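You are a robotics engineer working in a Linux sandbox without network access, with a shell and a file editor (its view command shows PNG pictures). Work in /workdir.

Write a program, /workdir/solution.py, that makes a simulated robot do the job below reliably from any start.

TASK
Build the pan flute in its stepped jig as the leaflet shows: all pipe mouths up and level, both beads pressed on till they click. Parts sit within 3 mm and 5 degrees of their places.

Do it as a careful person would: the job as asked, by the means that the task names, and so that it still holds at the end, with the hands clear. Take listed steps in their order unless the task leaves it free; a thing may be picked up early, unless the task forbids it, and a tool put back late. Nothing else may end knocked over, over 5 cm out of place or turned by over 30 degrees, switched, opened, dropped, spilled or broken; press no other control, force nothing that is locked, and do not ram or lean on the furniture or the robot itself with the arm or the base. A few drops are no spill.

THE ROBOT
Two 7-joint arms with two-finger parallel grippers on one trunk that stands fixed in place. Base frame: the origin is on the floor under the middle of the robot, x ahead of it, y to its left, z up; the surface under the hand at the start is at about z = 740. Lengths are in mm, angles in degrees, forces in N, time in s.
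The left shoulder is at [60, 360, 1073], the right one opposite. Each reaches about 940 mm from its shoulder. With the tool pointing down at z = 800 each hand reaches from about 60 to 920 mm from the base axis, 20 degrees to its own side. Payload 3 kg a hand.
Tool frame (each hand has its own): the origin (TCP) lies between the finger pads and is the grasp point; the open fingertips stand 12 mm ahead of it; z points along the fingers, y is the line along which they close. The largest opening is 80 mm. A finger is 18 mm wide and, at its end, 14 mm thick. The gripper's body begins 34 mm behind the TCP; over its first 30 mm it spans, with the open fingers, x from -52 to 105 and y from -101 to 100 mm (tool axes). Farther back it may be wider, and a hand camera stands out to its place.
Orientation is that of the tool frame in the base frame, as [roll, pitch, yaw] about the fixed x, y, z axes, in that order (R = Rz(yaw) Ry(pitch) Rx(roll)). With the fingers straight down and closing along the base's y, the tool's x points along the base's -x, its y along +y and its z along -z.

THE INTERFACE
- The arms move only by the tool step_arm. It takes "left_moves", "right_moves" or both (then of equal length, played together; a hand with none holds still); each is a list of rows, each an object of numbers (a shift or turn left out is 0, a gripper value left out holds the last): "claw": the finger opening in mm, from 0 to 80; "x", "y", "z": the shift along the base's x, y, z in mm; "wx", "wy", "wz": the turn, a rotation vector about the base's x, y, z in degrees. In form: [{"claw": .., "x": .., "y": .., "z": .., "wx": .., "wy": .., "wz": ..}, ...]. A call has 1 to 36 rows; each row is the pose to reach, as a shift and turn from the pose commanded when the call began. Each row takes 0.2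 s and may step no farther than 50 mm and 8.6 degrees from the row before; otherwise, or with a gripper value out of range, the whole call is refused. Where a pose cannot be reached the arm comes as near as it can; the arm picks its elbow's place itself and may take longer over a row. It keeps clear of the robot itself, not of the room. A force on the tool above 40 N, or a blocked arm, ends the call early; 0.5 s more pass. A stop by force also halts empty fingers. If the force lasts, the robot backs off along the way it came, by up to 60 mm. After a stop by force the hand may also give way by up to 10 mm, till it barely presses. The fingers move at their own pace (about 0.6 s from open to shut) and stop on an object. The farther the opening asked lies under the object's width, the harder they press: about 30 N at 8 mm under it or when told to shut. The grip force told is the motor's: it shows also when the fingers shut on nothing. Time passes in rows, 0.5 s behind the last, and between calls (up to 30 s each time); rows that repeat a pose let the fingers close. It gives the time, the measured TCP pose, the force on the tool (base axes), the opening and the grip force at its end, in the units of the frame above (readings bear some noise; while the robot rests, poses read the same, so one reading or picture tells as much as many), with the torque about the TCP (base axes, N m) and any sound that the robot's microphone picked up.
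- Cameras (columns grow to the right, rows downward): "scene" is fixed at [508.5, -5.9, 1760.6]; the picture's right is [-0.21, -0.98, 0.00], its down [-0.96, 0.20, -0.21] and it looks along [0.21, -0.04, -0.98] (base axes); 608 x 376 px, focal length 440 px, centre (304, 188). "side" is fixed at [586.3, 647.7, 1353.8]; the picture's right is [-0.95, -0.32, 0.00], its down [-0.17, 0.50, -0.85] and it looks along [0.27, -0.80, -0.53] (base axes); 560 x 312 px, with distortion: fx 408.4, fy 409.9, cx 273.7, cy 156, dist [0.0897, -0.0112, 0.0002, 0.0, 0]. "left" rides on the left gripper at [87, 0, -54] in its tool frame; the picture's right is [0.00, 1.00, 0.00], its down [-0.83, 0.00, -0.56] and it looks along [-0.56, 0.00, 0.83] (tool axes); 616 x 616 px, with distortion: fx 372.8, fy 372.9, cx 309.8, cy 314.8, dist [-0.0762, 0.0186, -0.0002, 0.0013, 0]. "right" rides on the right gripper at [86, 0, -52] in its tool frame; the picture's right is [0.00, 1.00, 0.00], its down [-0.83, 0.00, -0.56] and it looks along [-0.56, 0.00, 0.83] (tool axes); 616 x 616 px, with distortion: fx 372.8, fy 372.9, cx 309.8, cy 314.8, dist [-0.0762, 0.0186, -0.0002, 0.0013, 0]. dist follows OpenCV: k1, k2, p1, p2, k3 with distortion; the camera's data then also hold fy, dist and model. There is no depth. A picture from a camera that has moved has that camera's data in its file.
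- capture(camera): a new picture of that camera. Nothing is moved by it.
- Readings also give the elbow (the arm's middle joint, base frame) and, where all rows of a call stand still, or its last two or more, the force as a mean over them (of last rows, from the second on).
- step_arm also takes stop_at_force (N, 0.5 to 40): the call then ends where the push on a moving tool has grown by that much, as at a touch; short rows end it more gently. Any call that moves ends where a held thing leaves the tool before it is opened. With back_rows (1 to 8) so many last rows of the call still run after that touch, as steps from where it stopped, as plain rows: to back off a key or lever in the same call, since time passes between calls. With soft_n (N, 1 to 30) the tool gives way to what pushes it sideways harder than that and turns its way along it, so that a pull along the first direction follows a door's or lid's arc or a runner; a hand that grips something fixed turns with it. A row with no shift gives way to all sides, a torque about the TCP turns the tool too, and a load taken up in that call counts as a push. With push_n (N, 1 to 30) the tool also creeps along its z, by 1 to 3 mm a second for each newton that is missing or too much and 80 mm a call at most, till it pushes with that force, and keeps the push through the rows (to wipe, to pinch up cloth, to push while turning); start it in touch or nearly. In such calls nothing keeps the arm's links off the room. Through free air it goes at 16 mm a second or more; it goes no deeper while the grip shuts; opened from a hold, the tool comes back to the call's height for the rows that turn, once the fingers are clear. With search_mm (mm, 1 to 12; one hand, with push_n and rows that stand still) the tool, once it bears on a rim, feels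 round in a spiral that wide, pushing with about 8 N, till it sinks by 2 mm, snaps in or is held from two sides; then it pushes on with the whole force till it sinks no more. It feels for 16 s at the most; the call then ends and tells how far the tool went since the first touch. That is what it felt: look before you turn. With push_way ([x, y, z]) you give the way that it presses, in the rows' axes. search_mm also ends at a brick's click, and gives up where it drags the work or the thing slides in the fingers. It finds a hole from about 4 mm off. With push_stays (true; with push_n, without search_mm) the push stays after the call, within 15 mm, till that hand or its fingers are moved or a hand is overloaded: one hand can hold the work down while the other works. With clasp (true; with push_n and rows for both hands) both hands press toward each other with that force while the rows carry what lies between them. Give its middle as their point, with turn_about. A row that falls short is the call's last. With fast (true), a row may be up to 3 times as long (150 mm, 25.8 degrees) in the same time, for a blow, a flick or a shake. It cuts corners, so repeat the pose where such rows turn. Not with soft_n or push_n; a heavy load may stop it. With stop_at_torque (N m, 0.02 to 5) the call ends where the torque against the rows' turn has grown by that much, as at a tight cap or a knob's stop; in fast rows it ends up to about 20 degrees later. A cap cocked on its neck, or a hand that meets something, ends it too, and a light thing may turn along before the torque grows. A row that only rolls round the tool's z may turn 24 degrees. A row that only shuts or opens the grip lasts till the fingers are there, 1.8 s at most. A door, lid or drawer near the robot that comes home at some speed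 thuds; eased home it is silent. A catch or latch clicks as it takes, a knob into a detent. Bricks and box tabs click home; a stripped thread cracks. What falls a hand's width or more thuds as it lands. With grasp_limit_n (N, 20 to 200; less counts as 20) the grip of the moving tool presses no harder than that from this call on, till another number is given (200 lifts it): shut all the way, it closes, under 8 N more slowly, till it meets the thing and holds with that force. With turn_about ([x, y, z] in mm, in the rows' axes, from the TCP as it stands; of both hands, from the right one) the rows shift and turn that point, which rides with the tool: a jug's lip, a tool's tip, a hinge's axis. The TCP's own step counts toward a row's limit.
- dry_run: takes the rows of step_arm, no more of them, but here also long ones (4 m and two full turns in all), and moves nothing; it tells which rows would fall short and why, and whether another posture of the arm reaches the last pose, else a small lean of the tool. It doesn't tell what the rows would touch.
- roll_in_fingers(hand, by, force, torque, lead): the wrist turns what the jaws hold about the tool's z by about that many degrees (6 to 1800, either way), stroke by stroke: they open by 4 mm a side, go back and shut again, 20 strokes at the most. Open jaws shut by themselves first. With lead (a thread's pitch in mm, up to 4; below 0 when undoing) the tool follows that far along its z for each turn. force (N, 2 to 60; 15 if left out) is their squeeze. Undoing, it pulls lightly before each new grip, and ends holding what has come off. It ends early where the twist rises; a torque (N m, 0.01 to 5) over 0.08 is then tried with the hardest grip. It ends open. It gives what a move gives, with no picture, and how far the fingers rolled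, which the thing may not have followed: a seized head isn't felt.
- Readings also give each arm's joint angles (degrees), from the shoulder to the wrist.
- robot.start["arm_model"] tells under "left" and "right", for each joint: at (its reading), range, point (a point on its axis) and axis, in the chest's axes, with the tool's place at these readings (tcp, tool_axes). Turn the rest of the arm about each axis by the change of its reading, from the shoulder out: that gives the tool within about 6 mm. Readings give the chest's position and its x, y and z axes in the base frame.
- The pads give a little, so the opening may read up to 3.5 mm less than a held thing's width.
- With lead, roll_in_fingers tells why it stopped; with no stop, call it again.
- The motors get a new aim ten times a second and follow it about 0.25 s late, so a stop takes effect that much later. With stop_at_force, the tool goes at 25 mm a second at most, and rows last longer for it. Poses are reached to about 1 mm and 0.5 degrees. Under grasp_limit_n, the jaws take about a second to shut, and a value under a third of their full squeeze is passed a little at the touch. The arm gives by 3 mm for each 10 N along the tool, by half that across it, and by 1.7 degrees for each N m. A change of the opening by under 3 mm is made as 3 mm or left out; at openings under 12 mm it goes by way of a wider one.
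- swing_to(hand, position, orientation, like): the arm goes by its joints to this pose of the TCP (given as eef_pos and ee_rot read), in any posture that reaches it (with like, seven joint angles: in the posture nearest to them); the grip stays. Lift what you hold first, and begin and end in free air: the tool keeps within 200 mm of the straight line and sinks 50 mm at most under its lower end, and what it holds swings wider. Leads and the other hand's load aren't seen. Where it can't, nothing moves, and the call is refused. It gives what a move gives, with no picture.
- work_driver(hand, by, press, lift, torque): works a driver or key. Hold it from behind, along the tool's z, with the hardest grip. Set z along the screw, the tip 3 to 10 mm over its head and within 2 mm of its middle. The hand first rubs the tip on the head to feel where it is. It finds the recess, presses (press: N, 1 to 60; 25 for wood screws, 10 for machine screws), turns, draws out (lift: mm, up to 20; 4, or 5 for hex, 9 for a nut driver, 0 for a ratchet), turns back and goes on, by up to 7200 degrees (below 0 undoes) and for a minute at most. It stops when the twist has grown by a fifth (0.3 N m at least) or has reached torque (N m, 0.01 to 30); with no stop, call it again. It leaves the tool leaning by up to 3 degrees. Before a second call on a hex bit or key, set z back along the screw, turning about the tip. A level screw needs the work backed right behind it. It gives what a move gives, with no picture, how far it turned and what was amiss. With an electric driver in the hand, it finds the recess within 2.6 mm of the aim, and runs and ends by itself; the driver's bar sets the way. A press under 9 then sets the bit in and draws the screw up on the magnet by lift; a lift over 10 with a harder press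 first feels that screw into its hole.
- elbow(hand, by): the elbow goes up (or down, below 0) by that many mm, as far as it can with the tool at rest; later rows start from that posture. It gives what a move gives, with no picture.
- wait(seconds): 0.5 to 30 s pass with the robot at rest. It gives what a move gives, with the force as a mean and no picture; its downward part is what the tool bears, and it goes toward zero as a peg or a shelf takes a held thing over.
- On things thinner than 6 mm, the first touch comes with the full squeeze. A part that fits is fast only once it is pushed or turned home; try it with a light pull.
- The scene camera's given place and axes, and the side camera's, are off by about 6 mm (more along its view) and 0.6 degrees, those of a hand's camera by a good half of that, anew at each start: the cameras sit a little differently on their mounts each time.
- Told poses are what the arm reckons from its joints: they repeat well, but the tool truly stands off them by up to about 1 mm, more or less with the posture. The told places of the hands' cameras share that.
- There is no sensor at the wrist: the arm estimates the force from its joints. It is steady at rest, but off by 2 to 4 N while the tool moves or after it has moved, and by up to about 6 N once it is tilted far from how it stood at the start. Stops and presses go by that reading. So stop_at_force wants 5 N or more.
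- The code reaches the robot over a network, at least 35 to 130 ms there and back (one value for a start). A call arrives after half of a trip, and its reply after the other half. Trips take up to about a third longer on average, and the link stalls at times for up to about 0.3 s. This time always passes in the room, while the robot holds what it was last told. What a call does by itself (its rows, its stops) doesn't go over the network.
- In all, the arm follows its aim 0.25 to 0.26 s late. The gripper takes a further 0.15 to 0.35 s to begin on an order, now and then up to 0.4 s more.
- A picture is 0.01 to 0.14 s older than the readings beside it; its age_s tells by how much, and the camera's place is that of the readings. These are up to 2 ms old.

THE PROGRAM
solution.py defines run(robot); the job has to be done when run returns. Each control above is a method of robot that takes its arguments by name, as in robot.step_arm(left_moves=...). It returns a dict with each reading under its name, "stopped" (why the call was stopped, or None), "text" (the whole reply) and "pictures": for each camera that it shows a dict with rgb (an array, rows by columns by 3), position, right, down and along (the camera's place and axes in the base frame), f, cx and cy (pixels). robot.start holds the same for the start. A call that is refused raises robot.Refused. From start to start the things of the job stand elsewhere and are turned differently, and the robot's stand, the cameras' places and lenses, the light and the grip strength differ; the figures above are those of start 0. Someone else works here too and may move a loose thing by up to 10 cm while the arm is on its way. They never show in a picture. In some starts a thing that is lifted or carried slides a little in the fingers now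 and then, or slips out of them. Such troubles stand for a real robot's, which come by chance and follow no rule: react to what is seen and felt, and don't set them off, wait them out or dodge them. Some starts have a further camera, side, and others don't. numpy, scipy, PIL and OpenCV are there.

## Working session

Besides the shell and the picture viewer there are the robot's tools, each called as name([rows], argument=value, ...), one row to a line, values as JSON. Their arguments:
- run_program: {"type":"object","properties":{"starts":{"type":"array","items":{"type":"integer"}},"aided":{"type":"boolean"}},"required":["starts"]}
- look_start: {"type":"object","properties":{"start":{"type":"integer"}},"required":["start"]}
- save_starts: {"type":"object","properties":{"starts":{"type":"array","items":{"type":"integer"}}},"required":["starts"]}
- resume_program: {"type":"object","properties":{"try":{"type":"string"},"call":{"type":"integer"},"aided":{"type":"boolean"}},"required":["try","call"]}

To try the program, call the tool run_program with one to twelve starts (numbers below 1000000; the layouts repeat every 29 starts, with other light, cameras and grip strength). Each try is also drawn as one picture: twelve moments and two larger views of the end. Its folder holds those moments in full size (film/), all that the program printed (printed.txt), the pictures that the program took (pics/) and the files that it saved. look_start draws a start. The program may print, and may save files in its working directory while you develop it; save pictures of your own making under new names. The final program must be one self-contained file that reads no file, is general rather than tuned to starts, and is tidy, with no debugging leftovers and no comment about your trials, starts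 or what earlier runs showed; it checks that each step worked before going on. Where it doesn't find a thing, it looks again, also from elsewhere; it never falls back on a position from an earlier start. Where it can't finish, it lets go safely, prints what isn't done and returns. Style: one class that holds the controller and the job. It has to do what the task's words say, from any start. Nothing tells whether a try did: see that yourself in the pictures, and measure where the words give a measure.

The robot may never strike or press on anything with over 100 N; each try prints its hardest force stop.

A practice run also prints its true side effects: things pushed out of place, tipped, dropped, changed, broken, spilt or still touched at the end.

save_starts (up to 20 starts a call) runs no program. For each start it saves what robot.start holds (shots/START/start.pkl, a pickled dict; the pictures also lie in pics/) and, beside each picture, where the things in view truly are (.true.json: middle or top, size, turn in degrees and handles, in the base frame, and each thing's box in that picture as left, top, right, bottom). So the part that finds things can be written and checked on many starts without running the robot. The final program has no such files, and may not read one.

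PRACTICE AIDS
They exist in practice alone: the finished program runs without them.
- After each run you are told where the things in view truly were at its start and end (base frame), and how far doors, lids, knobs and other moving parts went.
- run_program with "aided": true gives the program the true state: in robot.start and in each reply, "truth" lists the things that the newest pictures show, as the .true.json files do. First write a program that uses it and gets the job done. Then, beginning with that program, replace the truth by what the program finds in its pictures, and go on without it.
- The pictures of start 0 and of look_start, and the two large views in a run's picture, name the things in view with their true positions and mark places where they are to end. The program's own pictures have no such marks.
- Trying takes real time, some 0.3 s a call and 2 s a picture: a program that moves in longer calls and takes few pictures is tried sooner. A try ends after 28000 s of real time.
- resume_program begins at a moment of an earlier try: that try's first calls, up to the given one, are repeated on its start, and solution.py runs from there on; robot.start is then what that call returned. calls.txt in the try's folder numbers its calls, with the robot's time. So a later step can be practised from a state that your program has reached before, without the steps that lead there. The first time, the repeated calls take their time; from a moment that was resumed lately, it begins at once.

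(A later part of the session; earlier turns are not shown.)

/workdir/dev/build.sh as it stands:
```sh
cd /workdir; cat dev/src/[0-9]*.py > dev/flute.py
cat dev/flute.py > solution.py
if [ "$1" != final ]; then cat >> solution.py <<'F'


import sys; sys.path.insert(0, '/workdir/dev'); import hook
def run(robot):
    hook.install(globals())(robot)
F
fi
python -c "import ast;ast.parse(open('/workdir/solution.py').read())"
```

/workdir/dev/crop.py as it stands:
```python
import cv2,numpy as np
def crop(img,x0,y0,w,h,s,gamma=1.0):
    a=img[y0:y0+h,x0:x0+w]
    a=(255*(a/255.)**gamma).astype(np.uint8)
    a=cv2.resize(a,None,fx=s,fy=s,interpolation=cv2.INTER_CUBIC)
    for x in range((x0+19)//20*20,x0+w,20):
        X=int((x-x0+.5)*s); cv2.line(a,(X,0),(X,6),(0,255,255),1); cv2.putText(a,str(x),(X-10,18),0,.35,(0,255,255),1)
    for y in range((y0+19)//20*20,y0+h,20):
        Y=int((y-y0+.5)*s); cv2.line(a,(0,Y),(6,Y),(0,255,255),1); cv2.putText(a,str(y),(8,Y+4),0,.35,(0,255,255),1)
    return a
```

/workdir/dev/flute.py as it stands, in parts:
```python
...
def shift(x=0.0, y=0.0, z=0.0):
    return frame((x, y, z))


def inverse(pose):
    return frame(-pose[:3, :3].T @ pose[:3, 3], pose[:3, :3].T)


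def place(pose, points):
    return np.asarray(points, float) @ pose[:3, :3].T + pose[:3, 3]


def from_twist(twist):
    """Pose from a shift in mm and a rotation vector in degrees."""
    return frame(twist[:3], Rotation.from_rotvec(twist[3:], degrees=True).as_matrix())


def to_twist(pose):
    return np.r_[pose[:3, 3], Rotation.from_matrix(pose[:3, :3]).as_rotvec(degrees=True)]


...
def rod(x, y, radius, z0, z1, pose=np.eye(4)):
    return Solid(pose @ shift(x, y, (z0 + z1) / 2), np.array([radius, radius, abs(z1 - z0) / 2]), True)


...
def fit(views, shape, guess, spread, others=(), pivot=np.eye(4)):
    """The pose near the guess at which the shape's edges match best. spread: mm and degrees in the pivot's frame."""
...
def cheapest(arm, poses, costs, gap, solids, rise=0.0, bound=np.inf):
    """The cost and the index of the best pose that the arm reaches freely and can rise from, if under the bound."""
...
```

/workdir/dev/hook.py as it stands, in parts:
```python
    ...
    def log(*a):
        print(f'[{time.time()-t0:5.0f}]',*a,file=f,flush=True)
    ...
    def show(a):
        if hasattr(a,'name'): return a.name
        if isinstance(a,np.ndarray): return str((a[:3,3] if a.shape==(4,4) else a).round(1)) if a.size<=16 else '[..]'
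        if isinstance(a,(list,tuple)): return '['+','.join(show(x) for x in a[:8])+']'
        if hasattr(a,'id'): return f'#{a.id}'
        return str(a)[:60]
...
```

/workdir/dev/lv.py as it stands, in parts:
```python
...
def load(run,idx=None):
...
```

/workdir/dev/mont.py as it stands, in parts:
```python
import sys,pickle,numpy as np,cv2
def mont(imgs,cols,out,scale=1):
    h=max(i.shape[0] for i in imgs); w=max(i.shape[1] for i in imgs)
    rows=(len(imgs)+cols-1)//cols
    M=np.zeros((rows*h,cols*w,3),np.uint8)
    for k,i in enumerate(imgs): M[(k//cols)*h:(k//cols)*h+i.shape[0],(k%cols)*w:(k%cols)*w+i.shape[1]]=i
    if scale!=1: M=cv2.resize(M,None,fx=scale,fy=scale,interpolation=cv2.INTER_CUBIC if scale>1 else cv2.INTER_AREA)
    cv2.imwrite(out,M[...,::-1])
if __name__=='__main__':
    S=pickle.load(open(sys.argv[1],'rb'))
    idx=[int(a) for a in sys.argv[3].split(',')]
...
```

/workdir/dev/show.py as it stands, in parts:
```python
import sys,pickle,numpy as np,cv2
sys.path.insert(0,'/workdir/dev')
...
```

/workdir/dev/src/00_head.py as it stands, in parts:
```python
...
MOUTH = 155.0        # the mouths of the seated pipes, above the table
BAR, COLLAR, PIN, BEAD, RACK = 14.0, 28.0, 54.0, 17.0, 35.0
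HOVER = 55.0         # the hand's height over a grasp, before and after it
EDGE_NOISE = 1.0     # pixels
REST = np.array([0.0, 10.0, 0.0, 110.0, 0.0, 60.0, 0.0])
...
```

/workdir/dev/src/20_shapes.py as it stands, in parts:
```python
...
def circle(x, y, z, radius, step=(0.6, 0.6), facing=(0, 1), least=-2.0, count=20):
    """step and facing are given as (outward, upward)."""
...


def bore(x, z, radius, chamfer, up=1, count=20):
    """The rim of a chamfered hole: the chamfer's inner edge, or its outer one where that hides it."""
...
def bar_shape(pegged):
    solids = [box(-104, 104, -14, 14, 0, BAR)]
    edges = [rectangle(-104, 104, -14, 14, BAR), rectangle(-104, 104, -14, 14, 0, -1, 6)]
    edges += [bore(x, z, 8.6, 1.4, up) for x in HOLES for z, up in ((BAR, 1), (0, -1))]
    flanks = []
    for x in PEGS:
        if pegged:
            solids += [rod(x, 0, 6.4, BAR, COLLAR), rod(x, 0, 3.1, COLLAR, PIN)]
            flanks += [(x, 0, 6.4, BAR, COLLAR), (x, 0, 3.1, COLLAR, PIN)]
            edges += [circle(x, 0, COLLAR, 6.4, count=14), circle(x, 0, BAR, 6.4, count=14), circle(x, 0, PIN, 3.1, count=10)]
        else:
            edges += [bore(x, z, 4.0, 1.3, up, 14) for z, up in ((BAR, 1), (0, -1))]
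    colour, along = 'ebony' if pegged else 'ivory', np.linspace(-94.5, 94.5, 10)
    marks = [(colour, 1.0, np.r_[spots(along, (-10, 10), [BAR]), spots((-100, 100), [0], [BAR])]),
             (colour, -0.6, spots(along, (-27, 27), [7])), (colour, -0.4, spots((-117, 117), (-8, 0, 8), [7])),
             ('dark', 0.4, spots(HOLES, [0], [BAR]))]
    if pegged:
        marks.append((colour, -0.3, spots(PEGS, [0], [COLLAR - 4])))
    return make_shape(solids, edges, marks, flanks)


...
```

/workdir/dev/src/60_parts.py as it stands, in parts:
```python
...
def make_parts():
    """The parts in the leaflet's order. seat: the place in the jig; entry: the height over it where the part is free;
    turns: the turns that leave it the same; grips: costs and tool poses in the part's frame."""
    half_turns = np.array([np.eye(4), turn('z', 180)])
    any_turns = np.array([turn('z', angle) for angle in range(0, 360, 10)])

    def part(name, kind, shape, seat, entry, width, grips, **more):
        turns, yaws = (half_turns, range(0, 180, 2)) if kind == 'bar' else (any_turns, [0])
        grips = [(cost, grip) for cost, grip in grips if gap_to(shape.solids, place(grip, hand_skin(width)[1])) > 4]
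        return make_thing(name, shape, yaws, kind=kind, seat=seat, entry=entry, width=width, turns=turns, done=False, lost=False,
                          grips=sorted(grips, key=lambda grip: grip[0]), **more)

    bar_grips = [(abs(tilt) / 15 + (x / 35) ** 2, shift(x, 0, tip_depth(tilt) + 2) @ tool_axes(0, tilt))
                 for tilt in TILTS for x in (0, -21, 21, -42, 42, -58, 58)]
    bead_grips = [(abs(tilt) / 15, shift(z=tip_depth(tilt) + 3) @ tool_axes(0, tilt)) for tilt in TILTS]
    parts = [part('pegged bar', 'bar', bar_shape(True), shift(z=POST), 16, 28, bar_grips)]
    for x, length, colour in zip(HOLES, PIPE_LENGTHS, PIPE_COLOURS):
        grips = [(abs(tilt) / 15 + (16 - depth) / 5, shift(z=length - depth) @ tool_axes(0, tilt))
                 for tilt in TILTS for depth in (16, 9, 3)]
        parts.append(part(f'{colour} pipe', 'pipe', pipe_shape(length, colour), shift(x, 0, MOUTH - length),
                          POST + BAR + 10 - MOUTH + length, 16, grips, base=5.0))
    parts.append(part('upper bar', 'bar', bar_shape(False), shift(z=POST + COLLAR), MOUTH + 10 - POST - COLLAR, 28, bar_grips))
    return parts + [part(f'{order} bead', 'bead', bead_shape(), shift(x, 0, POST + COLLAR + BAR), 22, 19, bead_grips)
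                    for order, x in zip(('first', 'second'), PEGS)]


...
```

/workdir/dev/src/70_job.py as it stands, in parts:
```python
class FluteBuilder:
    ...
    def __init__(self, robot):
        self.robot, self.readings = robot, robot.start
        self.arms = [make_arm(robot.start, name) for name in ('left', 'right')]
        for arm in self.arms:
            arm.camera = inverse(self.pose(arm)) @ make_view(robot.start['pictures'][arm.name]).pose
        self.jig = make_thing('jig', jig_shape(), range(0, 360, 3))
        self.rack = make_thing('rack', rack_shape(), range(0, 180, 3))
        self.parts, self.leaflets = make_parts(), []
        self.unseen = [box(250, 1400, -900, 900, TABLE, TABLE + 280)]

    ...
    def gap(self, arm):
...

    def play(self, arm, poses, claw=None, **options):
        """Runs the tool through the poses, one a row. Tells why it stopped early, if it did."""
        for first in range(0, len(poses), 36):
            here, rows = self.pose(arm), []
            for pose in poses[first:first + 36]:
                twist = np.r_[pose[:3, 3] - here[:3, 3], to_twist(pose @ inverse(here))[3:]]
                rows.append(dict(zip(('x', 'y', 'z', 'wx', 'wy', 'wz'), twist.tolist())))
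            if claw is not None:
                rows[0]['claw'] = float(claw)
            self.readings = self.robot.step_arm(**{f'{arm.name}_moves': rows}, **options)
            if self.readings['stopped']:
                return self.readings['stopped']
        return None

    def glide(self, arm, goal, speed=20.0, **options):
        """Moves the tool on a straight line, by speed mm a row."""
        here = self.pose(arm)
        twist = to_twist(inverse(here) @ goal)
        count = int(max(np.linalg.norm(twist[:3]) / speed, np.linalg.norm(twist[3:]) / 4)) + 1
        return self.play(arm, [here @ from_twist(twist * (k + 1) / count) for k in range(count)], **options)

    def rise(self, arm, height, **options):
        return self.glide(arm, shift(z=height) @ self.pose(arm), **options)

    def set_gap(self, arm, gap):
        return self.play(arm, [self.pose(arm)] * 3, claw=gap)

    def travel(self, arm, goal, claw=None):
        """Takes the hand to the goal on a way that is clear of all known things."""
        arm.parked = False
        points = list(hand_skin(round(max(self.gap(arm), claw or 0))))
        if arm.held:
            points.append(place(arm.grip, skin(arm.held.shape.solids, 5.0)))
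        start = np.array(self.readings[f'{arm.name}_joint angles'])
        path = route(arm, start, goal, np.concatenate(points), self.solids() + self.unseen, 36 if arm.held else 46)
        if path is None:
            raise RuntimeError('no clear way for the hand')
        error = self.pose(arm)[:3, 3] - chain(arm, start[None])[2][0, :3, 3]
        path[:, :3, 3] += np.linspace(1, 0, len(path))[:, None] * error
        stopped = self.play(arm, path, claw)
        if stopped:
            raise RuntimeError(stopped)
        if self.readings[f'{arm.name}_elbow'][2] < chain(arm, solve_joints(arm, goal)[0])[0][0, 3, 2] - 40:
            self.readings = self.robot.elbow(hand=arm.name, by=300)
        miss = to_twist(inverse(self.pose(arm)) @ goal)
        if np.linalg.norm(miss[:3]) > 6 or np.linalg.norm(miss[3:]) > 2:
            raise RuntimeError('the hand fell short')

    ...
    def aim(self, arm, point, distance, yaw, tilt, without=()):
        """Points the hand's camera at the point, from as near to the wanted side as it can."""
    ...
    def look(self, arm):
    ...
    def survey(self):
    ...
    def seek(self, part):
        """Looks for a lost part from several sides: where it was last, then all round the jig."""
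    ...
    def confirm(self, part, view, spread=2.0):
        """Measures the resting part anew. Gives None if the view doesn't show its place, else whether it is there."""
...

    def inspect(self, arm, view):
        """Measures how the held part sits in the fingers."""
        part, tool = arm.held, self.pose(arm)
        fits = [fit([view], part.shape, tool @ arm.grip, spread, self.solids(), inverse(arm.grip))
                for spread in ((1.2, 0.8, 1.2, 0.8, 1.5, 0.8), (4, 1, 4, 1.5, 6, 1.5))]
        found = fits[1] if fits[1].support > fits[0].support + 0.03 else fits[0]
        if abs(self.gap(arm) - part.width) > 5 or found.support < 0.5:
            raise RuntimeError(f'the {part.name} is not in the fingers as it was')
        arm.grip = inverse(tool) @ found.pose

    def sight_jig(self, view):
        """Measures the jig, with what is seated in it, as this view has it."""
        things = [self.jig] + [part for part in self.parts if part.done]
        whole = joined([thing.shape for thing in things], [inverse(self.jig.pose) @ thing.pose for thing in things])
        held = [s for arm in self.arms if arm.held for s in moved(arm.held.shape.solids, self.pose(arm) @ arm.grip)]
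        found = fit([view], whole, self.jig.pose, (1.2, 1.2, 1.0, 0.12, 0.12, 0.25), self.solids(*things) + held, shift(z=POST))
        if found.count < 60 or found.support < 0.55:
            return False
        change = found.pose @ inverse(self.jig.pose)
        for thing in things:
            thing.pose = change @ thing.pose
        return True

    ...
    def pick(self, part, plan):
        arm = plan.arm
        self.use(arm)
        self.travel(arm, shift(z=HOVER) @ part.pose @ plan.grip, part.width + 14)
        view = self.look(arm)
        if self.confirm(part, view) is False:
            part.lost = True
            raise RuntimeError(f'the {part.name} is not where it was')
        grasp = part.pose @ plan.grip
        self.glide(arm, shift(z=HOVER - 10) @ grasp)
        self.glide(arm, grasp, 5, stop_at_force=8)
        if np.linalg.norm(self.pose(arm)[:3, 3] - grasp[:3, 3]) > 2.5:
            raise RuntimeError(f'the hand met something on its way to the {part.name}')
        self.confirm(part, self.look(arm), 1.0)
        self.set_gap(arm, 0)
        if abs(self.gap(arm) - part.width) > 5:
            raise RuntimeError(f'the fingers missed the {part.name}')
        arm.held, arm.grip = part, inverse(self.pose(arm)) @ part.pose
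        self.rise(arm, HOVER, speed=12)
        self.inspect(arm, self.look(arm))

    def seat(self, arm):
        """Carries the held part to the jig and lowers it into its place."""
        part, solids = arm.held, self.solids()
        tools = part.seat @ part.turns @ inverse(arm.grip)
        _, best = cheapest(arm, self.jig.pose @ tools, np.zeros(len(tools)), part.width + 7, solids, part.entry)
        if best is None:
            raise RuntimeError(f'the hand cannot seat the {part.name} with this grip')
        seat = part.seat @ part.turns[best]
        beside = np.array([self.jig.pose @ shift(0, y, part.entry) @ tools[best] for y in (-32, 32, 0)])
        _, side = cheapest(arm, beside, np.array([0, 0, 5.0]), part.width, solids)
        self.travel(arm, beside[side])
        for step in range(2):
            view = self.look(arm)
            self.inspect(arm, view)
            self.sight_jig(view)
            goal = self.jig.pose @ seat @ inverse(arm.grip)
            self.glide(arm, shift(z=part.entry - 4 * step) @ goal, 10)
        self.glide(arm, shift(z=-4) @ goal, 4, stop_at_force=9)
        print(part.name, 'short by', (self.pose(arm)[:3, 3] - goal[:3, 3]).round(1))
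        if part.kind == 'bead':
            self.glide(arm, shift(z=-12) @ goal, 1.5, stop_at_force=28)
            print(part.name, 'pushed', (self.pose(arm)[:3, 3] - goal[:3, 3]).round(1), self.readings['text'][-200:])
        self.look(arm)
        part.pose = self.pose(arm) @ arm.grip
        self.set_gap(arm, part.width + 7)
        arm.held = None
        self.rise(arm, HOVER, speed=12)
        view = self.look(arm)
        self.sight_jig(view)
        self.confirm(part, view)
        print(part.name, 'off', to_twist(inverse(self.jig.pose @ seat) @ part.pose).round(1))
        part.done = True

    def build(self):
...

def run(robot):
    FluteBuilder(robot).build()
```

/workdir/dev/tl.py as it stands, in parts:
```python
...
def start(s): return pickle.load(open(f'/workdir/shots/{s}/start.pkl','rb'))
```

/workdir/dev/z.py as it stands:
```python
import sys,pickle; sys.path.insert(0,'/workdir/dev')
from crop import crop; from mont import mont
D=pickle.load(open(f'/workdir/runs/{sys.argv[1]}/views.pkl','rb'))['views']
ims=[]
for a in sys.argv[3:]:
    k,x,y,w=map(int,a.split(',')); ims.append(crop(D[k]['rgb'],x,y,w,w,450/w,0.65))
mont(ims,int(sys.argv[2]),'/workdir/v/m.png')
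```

```bash
cd /workdir; python - <<'E'
def sub(p,a,b,n=1):
    s=open(p).read(); assert a in s,(p,a); open(p,'w').write(s.replace(a,b) if n==0 else s.replace(a,b,n))
def between(p,a,b,new):
    s=open(p).read(); i=s.index(a); j=s.index(b,i) if b else len(s); open(p,'w').write(s[:i]+new+s[j:])
sub('dev/src/00_head.py','14.0, 28.0, 54.0','14.0, 30.0, 54.0')
between('dev/src/20_shapes.py',"            solids += [rod(x, 0, 6.4","        else:\n            edges += [bore(x, z, 4.0","""            solids += [rod(x, 0, 6.5, BAR, COLLAR), rod(x, 0, 3.5, COLLAR, PIN)]
            flanks += [(x, 0, 6.5, BAR + 1.3, COLLAR - 1.3), (x, 0, 3.5, COLLAR, PIN - 1)]
            edges += [circle(x, 0, z, 6.5, count=14) for z in (BAR + 1.3, COLLAR - 1.3)]
            edges += [circle(x, 0, COLLAR, 5.2, (0, 0.6), count=12), circle(x, 0, PIN, 2.5, (0, 0.6), count=10)]
""")
sub('dev/src/20_shapes.py','bore(x, z, 8.6, 1.4, up)','bore(x, z, 8.55, 1.35, up)')
J='dev/src/70_job.py'
sub(J,"""            arm.camera = inverse(""","""            arm.aim = self.pose(arm)
            arm.camera = inverse(""")
between(J,"    def play(","    def travel(",'''    def play(self, arm, poses, claw=None, **options):
        """Runs the tool through the poses, one a row. Tells why it stopped early, if it did."""
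        for first in range(0, len(poses), 36):
            rows, batch = [], poses[first:first + 36]
            for pose in batch:
                twist = np.r_[pose[:3, 3] - arm.aim[:3, 3], to_twist(pose @ inverse(arm.aim))[3:]]
                rows.append(dict(zip(('x', 'y', 'z', 'wx', 'wy', 'wz'), twist.tolist())))
            if claw is not None:
                rows[0]['claw'] = float(claw)
            self.readings = self.robot.step_arm(**{f'{arm.name}_moves': rows}, **options)
            stopped = self.readings['stopped']
            arm.aim = self.pose(arm) if stopped or 'push_n' in options else batch[-1]
            if stopped:
                return stopped
        return None

    def glide(self, arm, goal, speed=20.0, **options):
        """Moves the tool on a straight line, by speed mm a row."""
        twist = to_twist(inverse(arm.aim) @ goal)
        count = int(max(np.linalg.norm(twist[:3]) / speed, np.linalg.norm(twist[3:]) / 4)) + 1
        return self.play(arm, [arm.aim @ from_twist(twist * (k + 1) / count) for k in range(count)], **options)

    def rise(self, arm, height, speed=12.0, **options):
        return self.glide(arm, shift(z=height + self.pose(arm)[2, 3] - arm.aim[2, 3]) @ arm.aim, speed, **options)

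    def set_gap(self, arm, gap):
        return self.play(arm, [arm.aim] * 3, claw=gap)

''')
sub(J,"error = self.pose(arm)[:3, 3] - chain","error = arm.aim[:3, 3] - chain")
sub(J,"""        miss = to_twist(inverse(self.pose(arm)) @ goal)
""","""        miss = to_twist(inverse(self.pose(arm)) @ goal)
        arm.aim = self.pose(arm) @ from_twist(np.clip(miss, -SLACK, SLACK))
""")
sub('dev/src/00_head.py',"EDGE_NOISE","SLACK = np.array([0.5, 0.5, 0.5, 0.25, 0.25, 0.25])     # between a commanded and a reached pose\nEDGE_NOISE")
between(J,"    def inspect(","    def sight_jig(",'''    def inspect(self, arm, view):
        """Measures how the held part sits in the fingers, and notes it if it has slid."""
        part, tool = arm.held, self.pose(arm)
        close, wide = (fit([view], part.shape, tool @ arm.anchor, spread, self.solids(), inverse(arm.anchor))
                       for spread in ((0.7, 0.8, 0.6, 0.7, 0.9, 0.7), (4, 1, 4, 1.5, 6, 1.5)))
        slid = wide.support > close.support + 0.04
        found = wide if slid else close
        if abs(self.gap(arm) - part.width) > 5 or found.support < 0.45:
            raise RuntimeError(f'the {part.name} is not in the fingers as it was')
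        arm.grip = inverse(tool) @ found.pose
        if slid:
            arm.anchor = arm.grip

''')
between(J,"        self.set_gap(arm, 0)\n","def run(",'''        self.set_gap(arm, 0)
        if abs(self.gap(arm) - part.width) > 5:
            raise RuntimeError(f'the fingers missed the {part.name}')
        arm.held, arm.grip = part, inverse(self.pose(arm)) @ part.pose
        arm.anchor = arm.grip = shift(y=-place(arm.grip, (0, 0, place(inverse(arm.grip), (0, 0, 0))[2]))[1]) @ arm.grip
        self.rise(arm, HOVER)
        self.inspect(arm, self.look(arm))

    def above_seat(self, arm):
        part = arm.held
        middle = part.shape.solids[0].pose[:3, 3]
        return place(self.pose(arm) @ arm.grip, middle)[2] - place(self.jig.pose @ part.seat, middle)[2]

    def seat(self, arm):
        """Carries the held part to the jig and lowers it into its place."""
        part, solids = arm.held, self.solids()
        tools = part.seat @ part.turns @ inverse(arm.grip)
        _, best = cheapest(arm, self.jig.pose @ tools, np.zeros(len(tools)), part.width + 7, solids, part.entry)
        if best is None:
            raise RuntimeError(f'the hand cannot seat the {part.name} with this grip')
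        seat = part.seat @ part.turns[best]
        beside = np.array([self.jig.pose @ shift(0, y, part.entry + 6) @ tools[best] for y in (-32, 32, 0)])
        _, side = cheapest(arm, beside, np.array([0, 0, 5.0]), part.width, solids)
        self.travel(arm, beside[side])
        for height in (part.entry + 4, part.entry - 3):
            view = self.look(arm)
            self.inspect(arm, view)
            self.sight_jig(view)
            goal = self.jig.pose @ seat @ inverse(arm.grip)
            self.glide(arm, shift(z=height) @ goal, 10)
        self.glide(arm, shift(z=-4) @ goal, 4, stop_at_force=16)
        print(part.name, (self.pose(arm)[:3, 3] - goal[:3, 3]).round(1), end=' ')
        self.inspect(arm, self.look(arm))
        if self.above_seat(arm) > 2 and part.kind != 'bead':
            self.play(arm, [arm.aim] * 3, push_n=14, search_mm=4, push_way=[0, 0, -1])
            print('felt', (self.pose(arm)[:3, 3] - goal[:3, 3]).round(1), end=' ')
            self.inspect(arm, self.look(arm))
        if part.kind == 'bead':
            self.glide(arm, shift(z=-20) @ goal, 1.5, stop_at_force=28)
            print('pushed', (self.pose(arm)[:3, 3] - goal[:3, 3]).round(1), end=' ')
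            self.look(arm)
        part.pose = self.pose(arm) @ arm.grip
        self.set_gap(arm, part.width + 7)
        arm.held = None
        self.rise(arm, HOVER)
        view = self.look(arm)
        self.sight_jig(view)
        self.confirm(part, view)
        print('off', to_twist(inverse(self.jig.pose @ seat) @ part.pose).round(1))
        part.pose, part.done = self.jig.pose @ seat, True

    def install(self, part):
        for _ in range(3):
            if part.lost:
                self.seek(part)
            plan = self.plan(part, self.jig.pose @ part.seat, part.entry)
            if plan is None:
                raise RuntimeError(f'no hand can take the {part.name} to its place')
            try:
                self.pick(part, plan)
                break
            except RuntimeError as e:
                print(e)
        self.seat(plan.arm)

    def build(self):
        if self.jig.pose is None:
            self.survey()
        for part in self.parts:
            if not part.done:
                self.install(part)


''')
sub('dev/src/60_parts.py',"""    bar_grips = [(abs(tilt) / 15 + (x / 35) ** 2, shift""","""    bar_grips = [(abs(tilt) / 15 + ((x - 21) / 35) ** 2, shift""")
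H='dev/hook.py'
between(H,"    def run(robot):",None,'''    import types
    class Counting:
        def __init__(s,r,start,n): s.r=r; s.start=start; s.n=n; s.Refused=r.Refused
        def __getattr__(s,k):
            m=getattr(s.r,k)
            def call(*a,**kw): s.n+=1; return m(*a,**kw)
            return call
    TK=('pose','done','lost','seat'); AK=('mount','calibrated','parked','aim','grip','anchor')
    def save(b,tag):
        st=dict(start=b.robot.start,n=b.robot.n,clock=b.readings['clock'],things=[{k:getattr(t,k) for k in TK if hasattr(t,k)} for t in [b.jig,b.rack]+b.parts],
                leaflets=[l.pose for l in b.leaflets],arms=[dict({k:getattr(a,k) for k in AK if hasattr(a,k)},held=a.held and a.held.name) for a in b.arms],readings={k:v for k,v in b.readings.items() if k!='pictures'})
        st['start']={k:v for k,v in st['start'].items()}
        pickle.dump(st,open(f'ck_{b.robot.n:03d}.pkl','wb')); log('CHECKPOINT',b.robot.n,tag)
    for n in ('install','seat'):
        def w(self,*a,_m=getattr(B,n),_n=n):
            save(self,_n+' '+show(a[0])); return _m(self,*a)
        setattr(B,n,w)
    def restore(robot,st):
        b=B(Counting(robot,st['start'],st['n'])); b.readings=st['readings']; b.unseen=[]
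        for t,d in zip([b.jig,b.rack]+b.parts,st['things']): vars(t).update(d)
        for p in st['leaflets']:
            l=G['make_thing']('leaflet',G['leaflet_shape'](),[0]); l.pose=p; b.leaflets.append(l)
        for a,d in zip(b.arms,st['arms']): vars(a).update(d); a.held=next((p for p in b.parts if p.name==d['held']),None)
        return b
    G['restore']=restore
    def run(robot):
        if robot.start['clock']>1: b=restore(robot,pickle.load(open('/workdir/runs/'+open('/workdir/dev/resume.txt').read().strip(),'rb')))
        else: b=B(Counting(robot,robot.start,0))
        for t in [b.jig,b.rack]+b.parts: t.shape.name=t.name
        try:
            if os.path.exists('/workdir/dev/exp.py'): exec(open('/workdir/dev/exp.py').read(),G); G['experiment'](b)
            else: b.build()
        except Exception as e: print('CRASH',repr(e)); log(traceback.format_exc())
        for a in b.arms: log('mount',a.name,tw(a.mount))
        log('jig',tw(b.jig.pose)); print('real',round(time.time()-t0))
        pickle.dump(dict(views=VIEWS,mount={a.name:a.mount for a in b.arms},jig=b.jig.pose),open('views.pkl','wb'))
    return run
''')
E
cat > dev/ed.py <<'E'
def sub(p,a,b,n=1):
    p=P(p); s=open(p).read(); assert a in s,(p,a); open(p,'w').write(s.replace(a,b) if n==0 else s.replace(a,b,n))
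def between(p,a,b,new):
    p=P(p); s=open(p).read(); i=s.index(a); j=s.index(b,i) if b else len(s); open(p,'w').write(s[:i]+new+s[j:])
def P(p):
    import glob
    return glob.glob(f'/workdir/dev/src/{p}_*.py')[0] if p.isdigit() else p
E
sh dev/build.sh
```

```text
(no output)
```

run_program(starts=[9])

```text
start 9: the program ran to its end; ended at 343 s after 217 calls; force stops 0; side effects: none; picture: runs/012_start9/film.png
truly, at the start (base frame, mm): pegged flute bar middle [716.0, -251.0, 767.0], turned -177.0 degrees; upper flute bar middle [769.0, -332.0, 747.0], turned 10.0 degrees; flute pipe middle [785.0, 98.0, 812.0], turned -90.0 degrees; flute pipe middle [635.0, 98.0, 805.0], turned -90.0 degrees; flute pipe middle [760.0, 142.0, 798.0], turned -90.0 degrees; flute pipe middle [660.0, 142.0, 795.0], turned -90.0 degrees; flute pipe middle [735.0, 98.0, 790.0], turned -90.0 degrees; flute pipe middle [685.0, 98.0, 785.0], turned -90.0 degrees; flute pipe middle [710.0, 142.0, 780.0], turned -90.0 degrees; locking bead middle [652.0, -18.0, 749.0], turned 108.0 degrees; locking bead middle [655.0, -64.0, 749.0], turned 93.0 degrees; teal gift box left front ear middle [613.0, 336.0, 741.0], turned to -0.0 degrees (shut 90.0, open 0.0); teal gift box inner wall middle [715.0, 278.0, 741.0], turned to -0.0 degrees (shut 90.0, open 0.0); teal gift box wall top middle [715.0, 307.0, 741.0], turned to -0.0 degrees (shut 90.0, open 0.0); teal gift box left side middle [613.0, 433.0, 741.0], turned to -0.0 degrees (shut 90.0, open 0.0); teal gift box front wall middle [715.0, 336.0, 741.0], turned to -0.0 degrees (shut 90.0, open 0.0)
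truly, at the end (base frame, mm): pegged flute bar middle [765.0, -85.0, 859.0], turned 90.0 degrees; upper flute bar middle [766.0, -86.0, 869.0], turned 90.0 degrees; flute pipe middle [766.0, -22.0, 828.0], turned -57.0 degrees; flute pipe middle [766.0, -43.0, 835.0], turned -101.0 degrees; flute pipe middle [766.0, -64.0, 841.0], turned -17.0 degrees; flute pipe middle [765.0, -85.0, 845.0], turned -102.0 degrees; flute pipe middle [765.0, -106.0, 850.0], turned -56.0 degrees; flute pipe middle [765.0, -127.0, 855.0], turned -88.0 degrees; flute pipe middle [765.0, -148.0, 860.0], turned -58.0 degrees; locking bead middle [765.0, 5.0, 885.0], turned 137.0 degrees; locking bead middle [765.0, -175.0, 885.0], turned 127.0 degrees; leaflet middle [1057.0, 55.0, 873.0], turned -102.0 degrees
truly, parts that move: teal gift box left front ear turns from 90 (shut) to 0 (open) degrees: -0 at the start, -0 to -0 on the way, -0 at the end; teal gift box inner wall turns from 90 (shut) to 0 (open) degrees: -0 at the start, -0 to -0 on the way, -0 at the end; teal gift box wall top turns from 90 (shut) to 0 (open) degrees: -0 at the start, -0 to -0 on the way, -0 at the end; teal gift box left side turns from 90 (shut) to 0 (open) degrees: -0 at the start, -0 to -0 on the way, -0 at the end; teal gift box front wall turns from 90 (shut) to 0 (open) degrees: -0 at the start, -0 to -0 on the way, -0 at the end; teal gift box right front ear turns from 90 (shut) to 0 (open) degrees: -0 at the start, -0 to -0 on the way, -0 at the end
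pegged bar [ 0.8 -0.   0.6] off [-1.   0.2 -0.8  0.1  0.1  0.2]
red pipe [0.7 0.4 0.2] off [-0.5  0.8  0.4  0.4  0.   0.2]
orange pipe [ 0.2 -0.4  0.1] off [-0.2 -1.2  0.8 -0.2  0.1  0.3]
yellow pipe [0.2 0.1 0.2] off [-0.3  0.2  0.8 -0.  -0.1  0. ]
green pipe [ 0.3  0.1 -0.2] off [ 0.2 -0.5  0.1 -0.2  0.1  0.4]
teal pipe [ 0.2  0.2 -0.4] off [-0.6 -0.2  0.3 -0.2  0.3  0.1]
blue pipe [ 0.3  0.7 -0.4] off [-0.2 -0.5  0.3 -0.5  0.2 -0. ]
purple pipe [ 0.3 -0.2 -0. ] off [-0.7 -0.8  0.3 -0.3  0.3  0.1]
upper bar [ 0.4 -0.  -0. ] off [-2.  -0.4  0.4 -0.2 -0.3  0.2]
first bead [ 0.3 -0.   1.5] pushed [ 0.8  0.7 -3.6] off [ 2.3  2.7 -3.5 -0.3 -0.4 -0.1]
second bead [0.5 0.1 1.5] pushed [ 0.8  0.6 -3.3] off [ 3.2  1.9 -2.6  0.2 -0.9  0. ]
real 537
```

View /workdir/runs/012_start9/film.png

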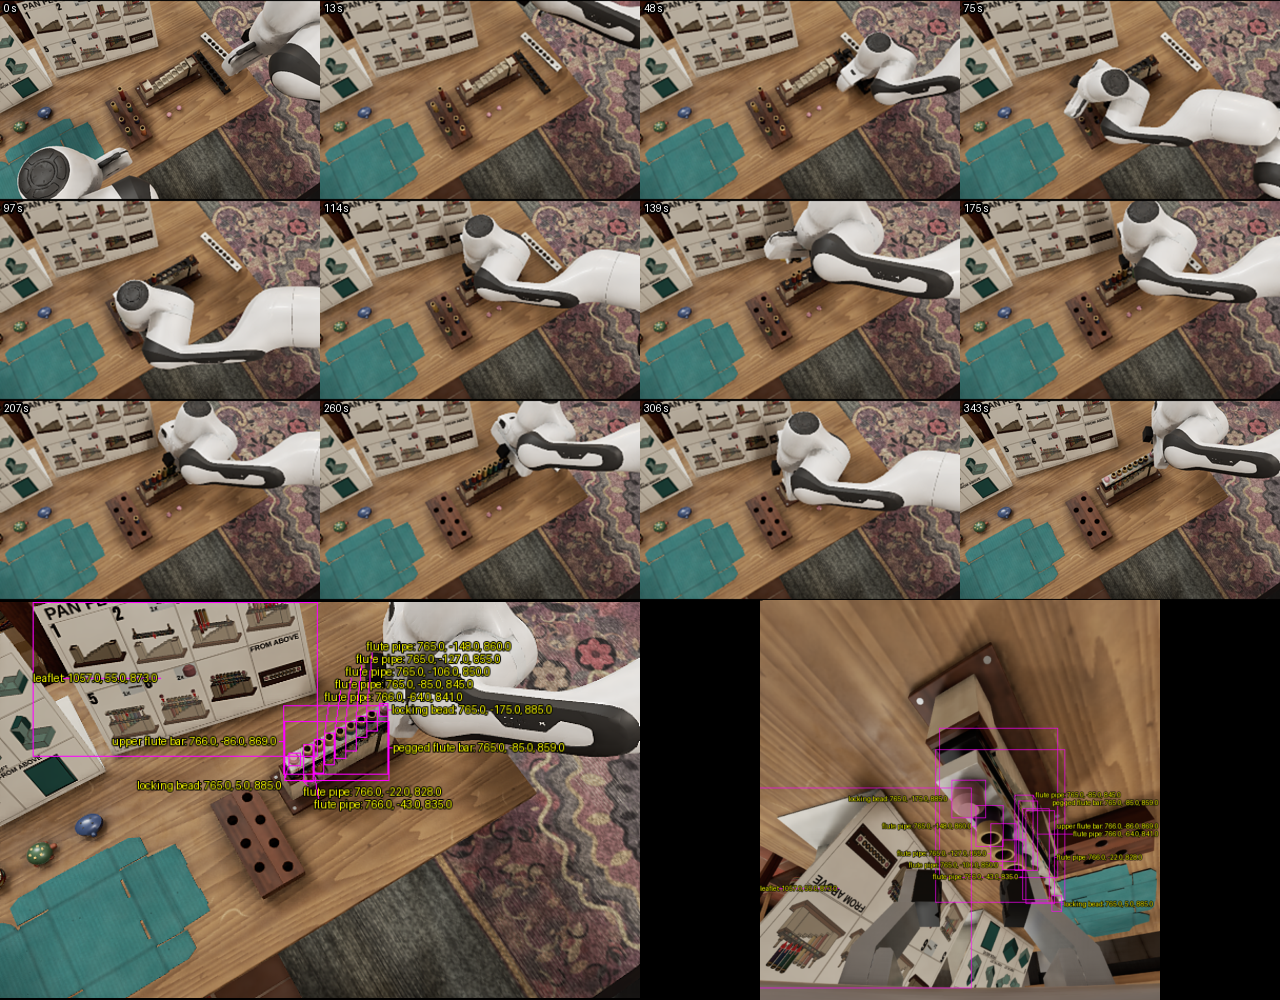

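```bash
cd /workdir; sed -n '/install first bead/,$p' runs/012_start9/log.txt | grep -v "^\[ *[0-9]*\] \(confirm\|inspect\|sight_jig\|use\|above\)" | sed -E 's/q \[[^]]*\]//' | cut -c1-330 | head -48; grep CHECKPOINT runs/012_start9/log.txt | tail -6; tail -3 runs/012_start9/calls.txt
```

```text
[  419] CHECKPOINT 177 install first bead
[  419] install first bead
[  419] plan first bead [763.9   5.  875.6] 22
[  419] plan -> namespace(cost=np.float64(1.7538097017888312), arm=namespace 0.2s
[  419] pick first bead namespace(cost=np.float64(1.7538097017888312), arm=namespace
[  419] travel right [651.3 -18.  811.7] 33
[  423]   play r n=18 claw=33  t=294.0 at [651.8 -18.5 811.4] err [ 0.5 -0.5 -0.3  0.2  0.1  0.1] F [1.8, 0.5, 3.5] gap 32.5 0.0   
[  424]   look #68
[  424]     fit first bead [68] sup 0.79 n 74 at [650.8 -17.9 739.9] 0.0 d [-0.53  0.15 -0.39  0.12 -0.03  0.  ] 0.0s
[  425]   play r n=1 claw=None  t=294.9 at [650.7 -17.7 802.2] err [-0.   0.2  0.9  0.1  0.1  0.1] F [1.5, -0.6, 1.7] gap 32.5 0.0   
[  427]   play r n=9 claw=None {'stop_at_force': 8} t=297.3 at [650.5 -17.3 756.8] err [-0.2  0.6  0.5  0.1  0.1  0.1] F [1.6, -1.8, 3.2] gap 32.5 0.0   
[  428]   look #69
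[  428]     fit first bead [69] sup 0.67 n 68 at [651.1 -17.6 739.6] 0.0 d [ 0.32  0.33 -0.27 -0.02  0.01  0.  ] 0.0s
[  430]   play r n=3 claw=0  t=299.0 at [650.5 -17.4 756.9] err [-0.2  0.5  0.6  0.1  0.1  0.1] F [1.6, -1.8, 3.1] gap 17.1 27.1   
[  434]   play r n=5 claw=None  t=300.6 at [650.3 -17.9 812.3] err [-0.4  0.   0.4  0.1  0.1  0.1] F [1.9, 1.3, 2.0] gap 17.1 26.9   
[  435]   look #70
[  435]     fit first bead [70] sup 0.65 n 39 at [649.6 -17.7 795.3] 0.0 d [ 0.15  0.53 -0.03 -0.01  0.41  0.  ] 0.0s
[  435]     fit first bead [70] sup 0.74 n 39 at [648.7 -18.6 795.7] -0.0 d [ 1.02  0.49 -0.62  0.03  1.39 -0.  ] 0.0s
[  435] CHECKPOINT 185 seat right
[  435] seat right
[  435] travel right [733.    6.1 920.3]
[  442]   play r n=13 claw=None  t=304.1 at [733.1   6.4 920.8] err [ 0.1  0.3  0.5 -0.1  0.  -0.2] F [1.0, 0.0, 3.8] gap 17.1 27.0   
[  443]   look #71
[  443]     fit first bead [71] sup 0.62 n 39 at [732.1   5.3 904.2] 29.6 d [ 0.04  0.04 -0.02  0.02 -0.   -0.  ] 0.0s
[  443]     fit first bead [71] sup 0.62 n 39 at [732.1   5.3 904.2] 29.6 d [ 0.09  0.04 -0.06  0.07 -0.01 -0.01] 0.0s
[  443]     fit whole [71] sup 0.70 n 645 at [762.7 -85.3 740. ] -90.2 d [ 0.46 -0.45  0.47  0.1   0.02  0.03] 0.1s
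[  446]   play r n=4 claw=None  t=305.7 at [764.    5.7 918.5] err [-0.3  0.1 -0.1 -0.2  0.1 -0.3] F [-1.4, -2.1, 1.8] gap 17.1 26.9   
[  447]   look #72
[  447]     fit first bead [72] sup 0.65 n 39 at [762.9   4.6 901.9] 29.5 d [ 0.04  0.06 -0.03 -0.01 -0.03  0.  ] 0.0s
[  447]     fit first bead [72] sup 0.64 n 39 at [762.9   4.6 901.9] 29.5 d [ 0.07  0.06 -0.06 -0.02 -0.1   0.01] 0.0s
[  447]     fit whole [72] sup 0.78 n 540 at [762.6 -85.1 740.1] -90.2 d [-0.15  0.04  0.08 -0.07  0.01 -0.05] 0.1s
[  449]   play r n=1 claw=None  t=306.6 at [764.1   5.5 912. ] err [-0.5 -0.2  0.4 -0.1  0.  -0.2] F [1.2, 1.0, 4.2] gap 17.1 27.1   
[  454]   play r n=6 claw=None {'stop_at_force': 16} t=308.4 at [764.9   5.7 894.1] err [ 0.3 -0.   5.5 -0.1 -0.1 -0.3] F [-0.7, 0.1, 10.1] gap 17.1 27.0   
[  455]   look #73
[  455]     fit first bead [73] sup 0.65 n 34 at [764.1   4.9 877.5] 29.5 d [-0.33 -0.    0.04  0.13  0.3  -0.02] 0.0s
[  455]     fit first bead [73] sup 0.70 n 33 at [764.3   6.2 876.9] 29.5 d [-1.56  0.16  0.94 -0.06  0.56  0.02] 0.0s
[  464]   play r n=11 claw=None {'stop_at_force': 28} t=311.3 at [765.4   6.4 889. ] err [ 0.8  0.7 16.4  0.2 -0.5 -0.2] F [-4.0, -3.9, 27.8] gap 17.4 27.4   {'heard': 'snap'}
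[  465]   look #74
[  472]   play r n=3 claw=26  t=313.7 at [765.2   6.2 889.2] err [ 0.6  0.5 16.6  0.3 -0.5 -0.3] F [1.1, -0.6, 3.7] gap 26.1 0.1   
[  475]   play r n=6 claw=None  t=315.4 at [764.2   5.5 943.8] err [-0.4 -0.2 -0.4 -0.2  0.1  0.2] F [1.5, 1.9, 2.2] gap 26.1 0.1   
[  476]   look #75
[  476]     fit whole [75] sup 0.79 n 510 at [762.2 -85.1 741. ] -90.4 d [-0.2  -0.06  0.93 -0.22 -0.13 -0.14] 0.0s
[  477]     fit first bead [75] sup 0.75 n 54 at [764.5   8.4 872.8] 29.6 d [ 0.3   1.5   1.04  0.11 -0.1  -0.  ] 0.0s
[  477] CHECKPOINT 197 install second bead
[  477] install second bead
[  477] plan second bead [ 762.7 -174.9  876.6] 22
[  477] plan -> namespace(cost=np.float64(1.7815185112019591), arm=namespace 0.3s
[  477] pick second bead namespace(cost=np.float64(1.7815185112019591), arm=namespace
[  363] CHECKPOINT 159 install upper bar
[  381] CHECKPOINT 167 seat right
[  419] CHECKPOINT 177 install first bead
[  435] CHECKPOINT 185 seat right
[  477] CHECKPOINT 197 install second bead
[  492] CHECKPOINT 205 seat right
215 341.4 s step_arm
216 343.4 s step_arm
217 343.4 s capture
```

```bash
cd /workdir; grep -c snap runs/012_start9/log.txt; python dev/show.py 012_start9 61,63,65,66,67,68,69,72,73,74,75,83 4 0.65
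```

```text
2
```

View /workdir/v/m.png

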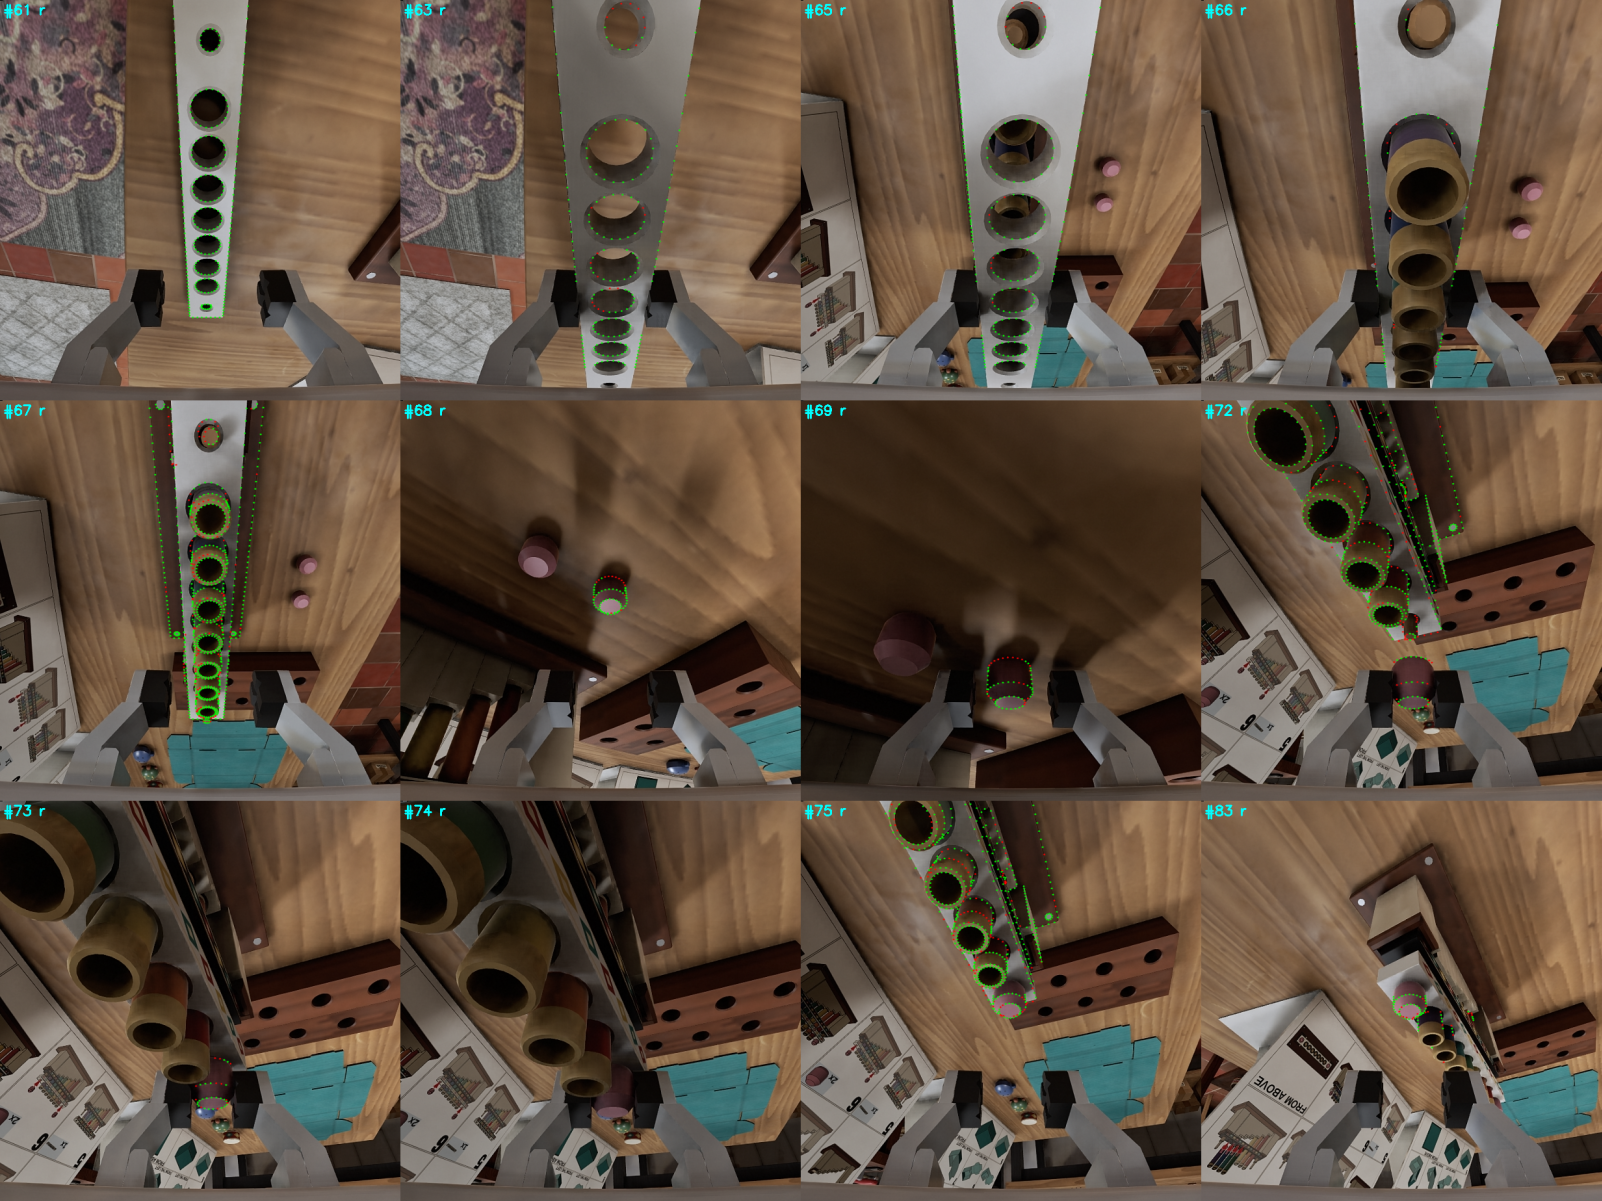

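```bash
cd /workdir; python dev/z.py 012_start9 3 68,170,190,100 69,100,310,130 69,260,370,130 72,265,370,130 74,265,390,130 83,270,255,100
```

```text
(no output)
```

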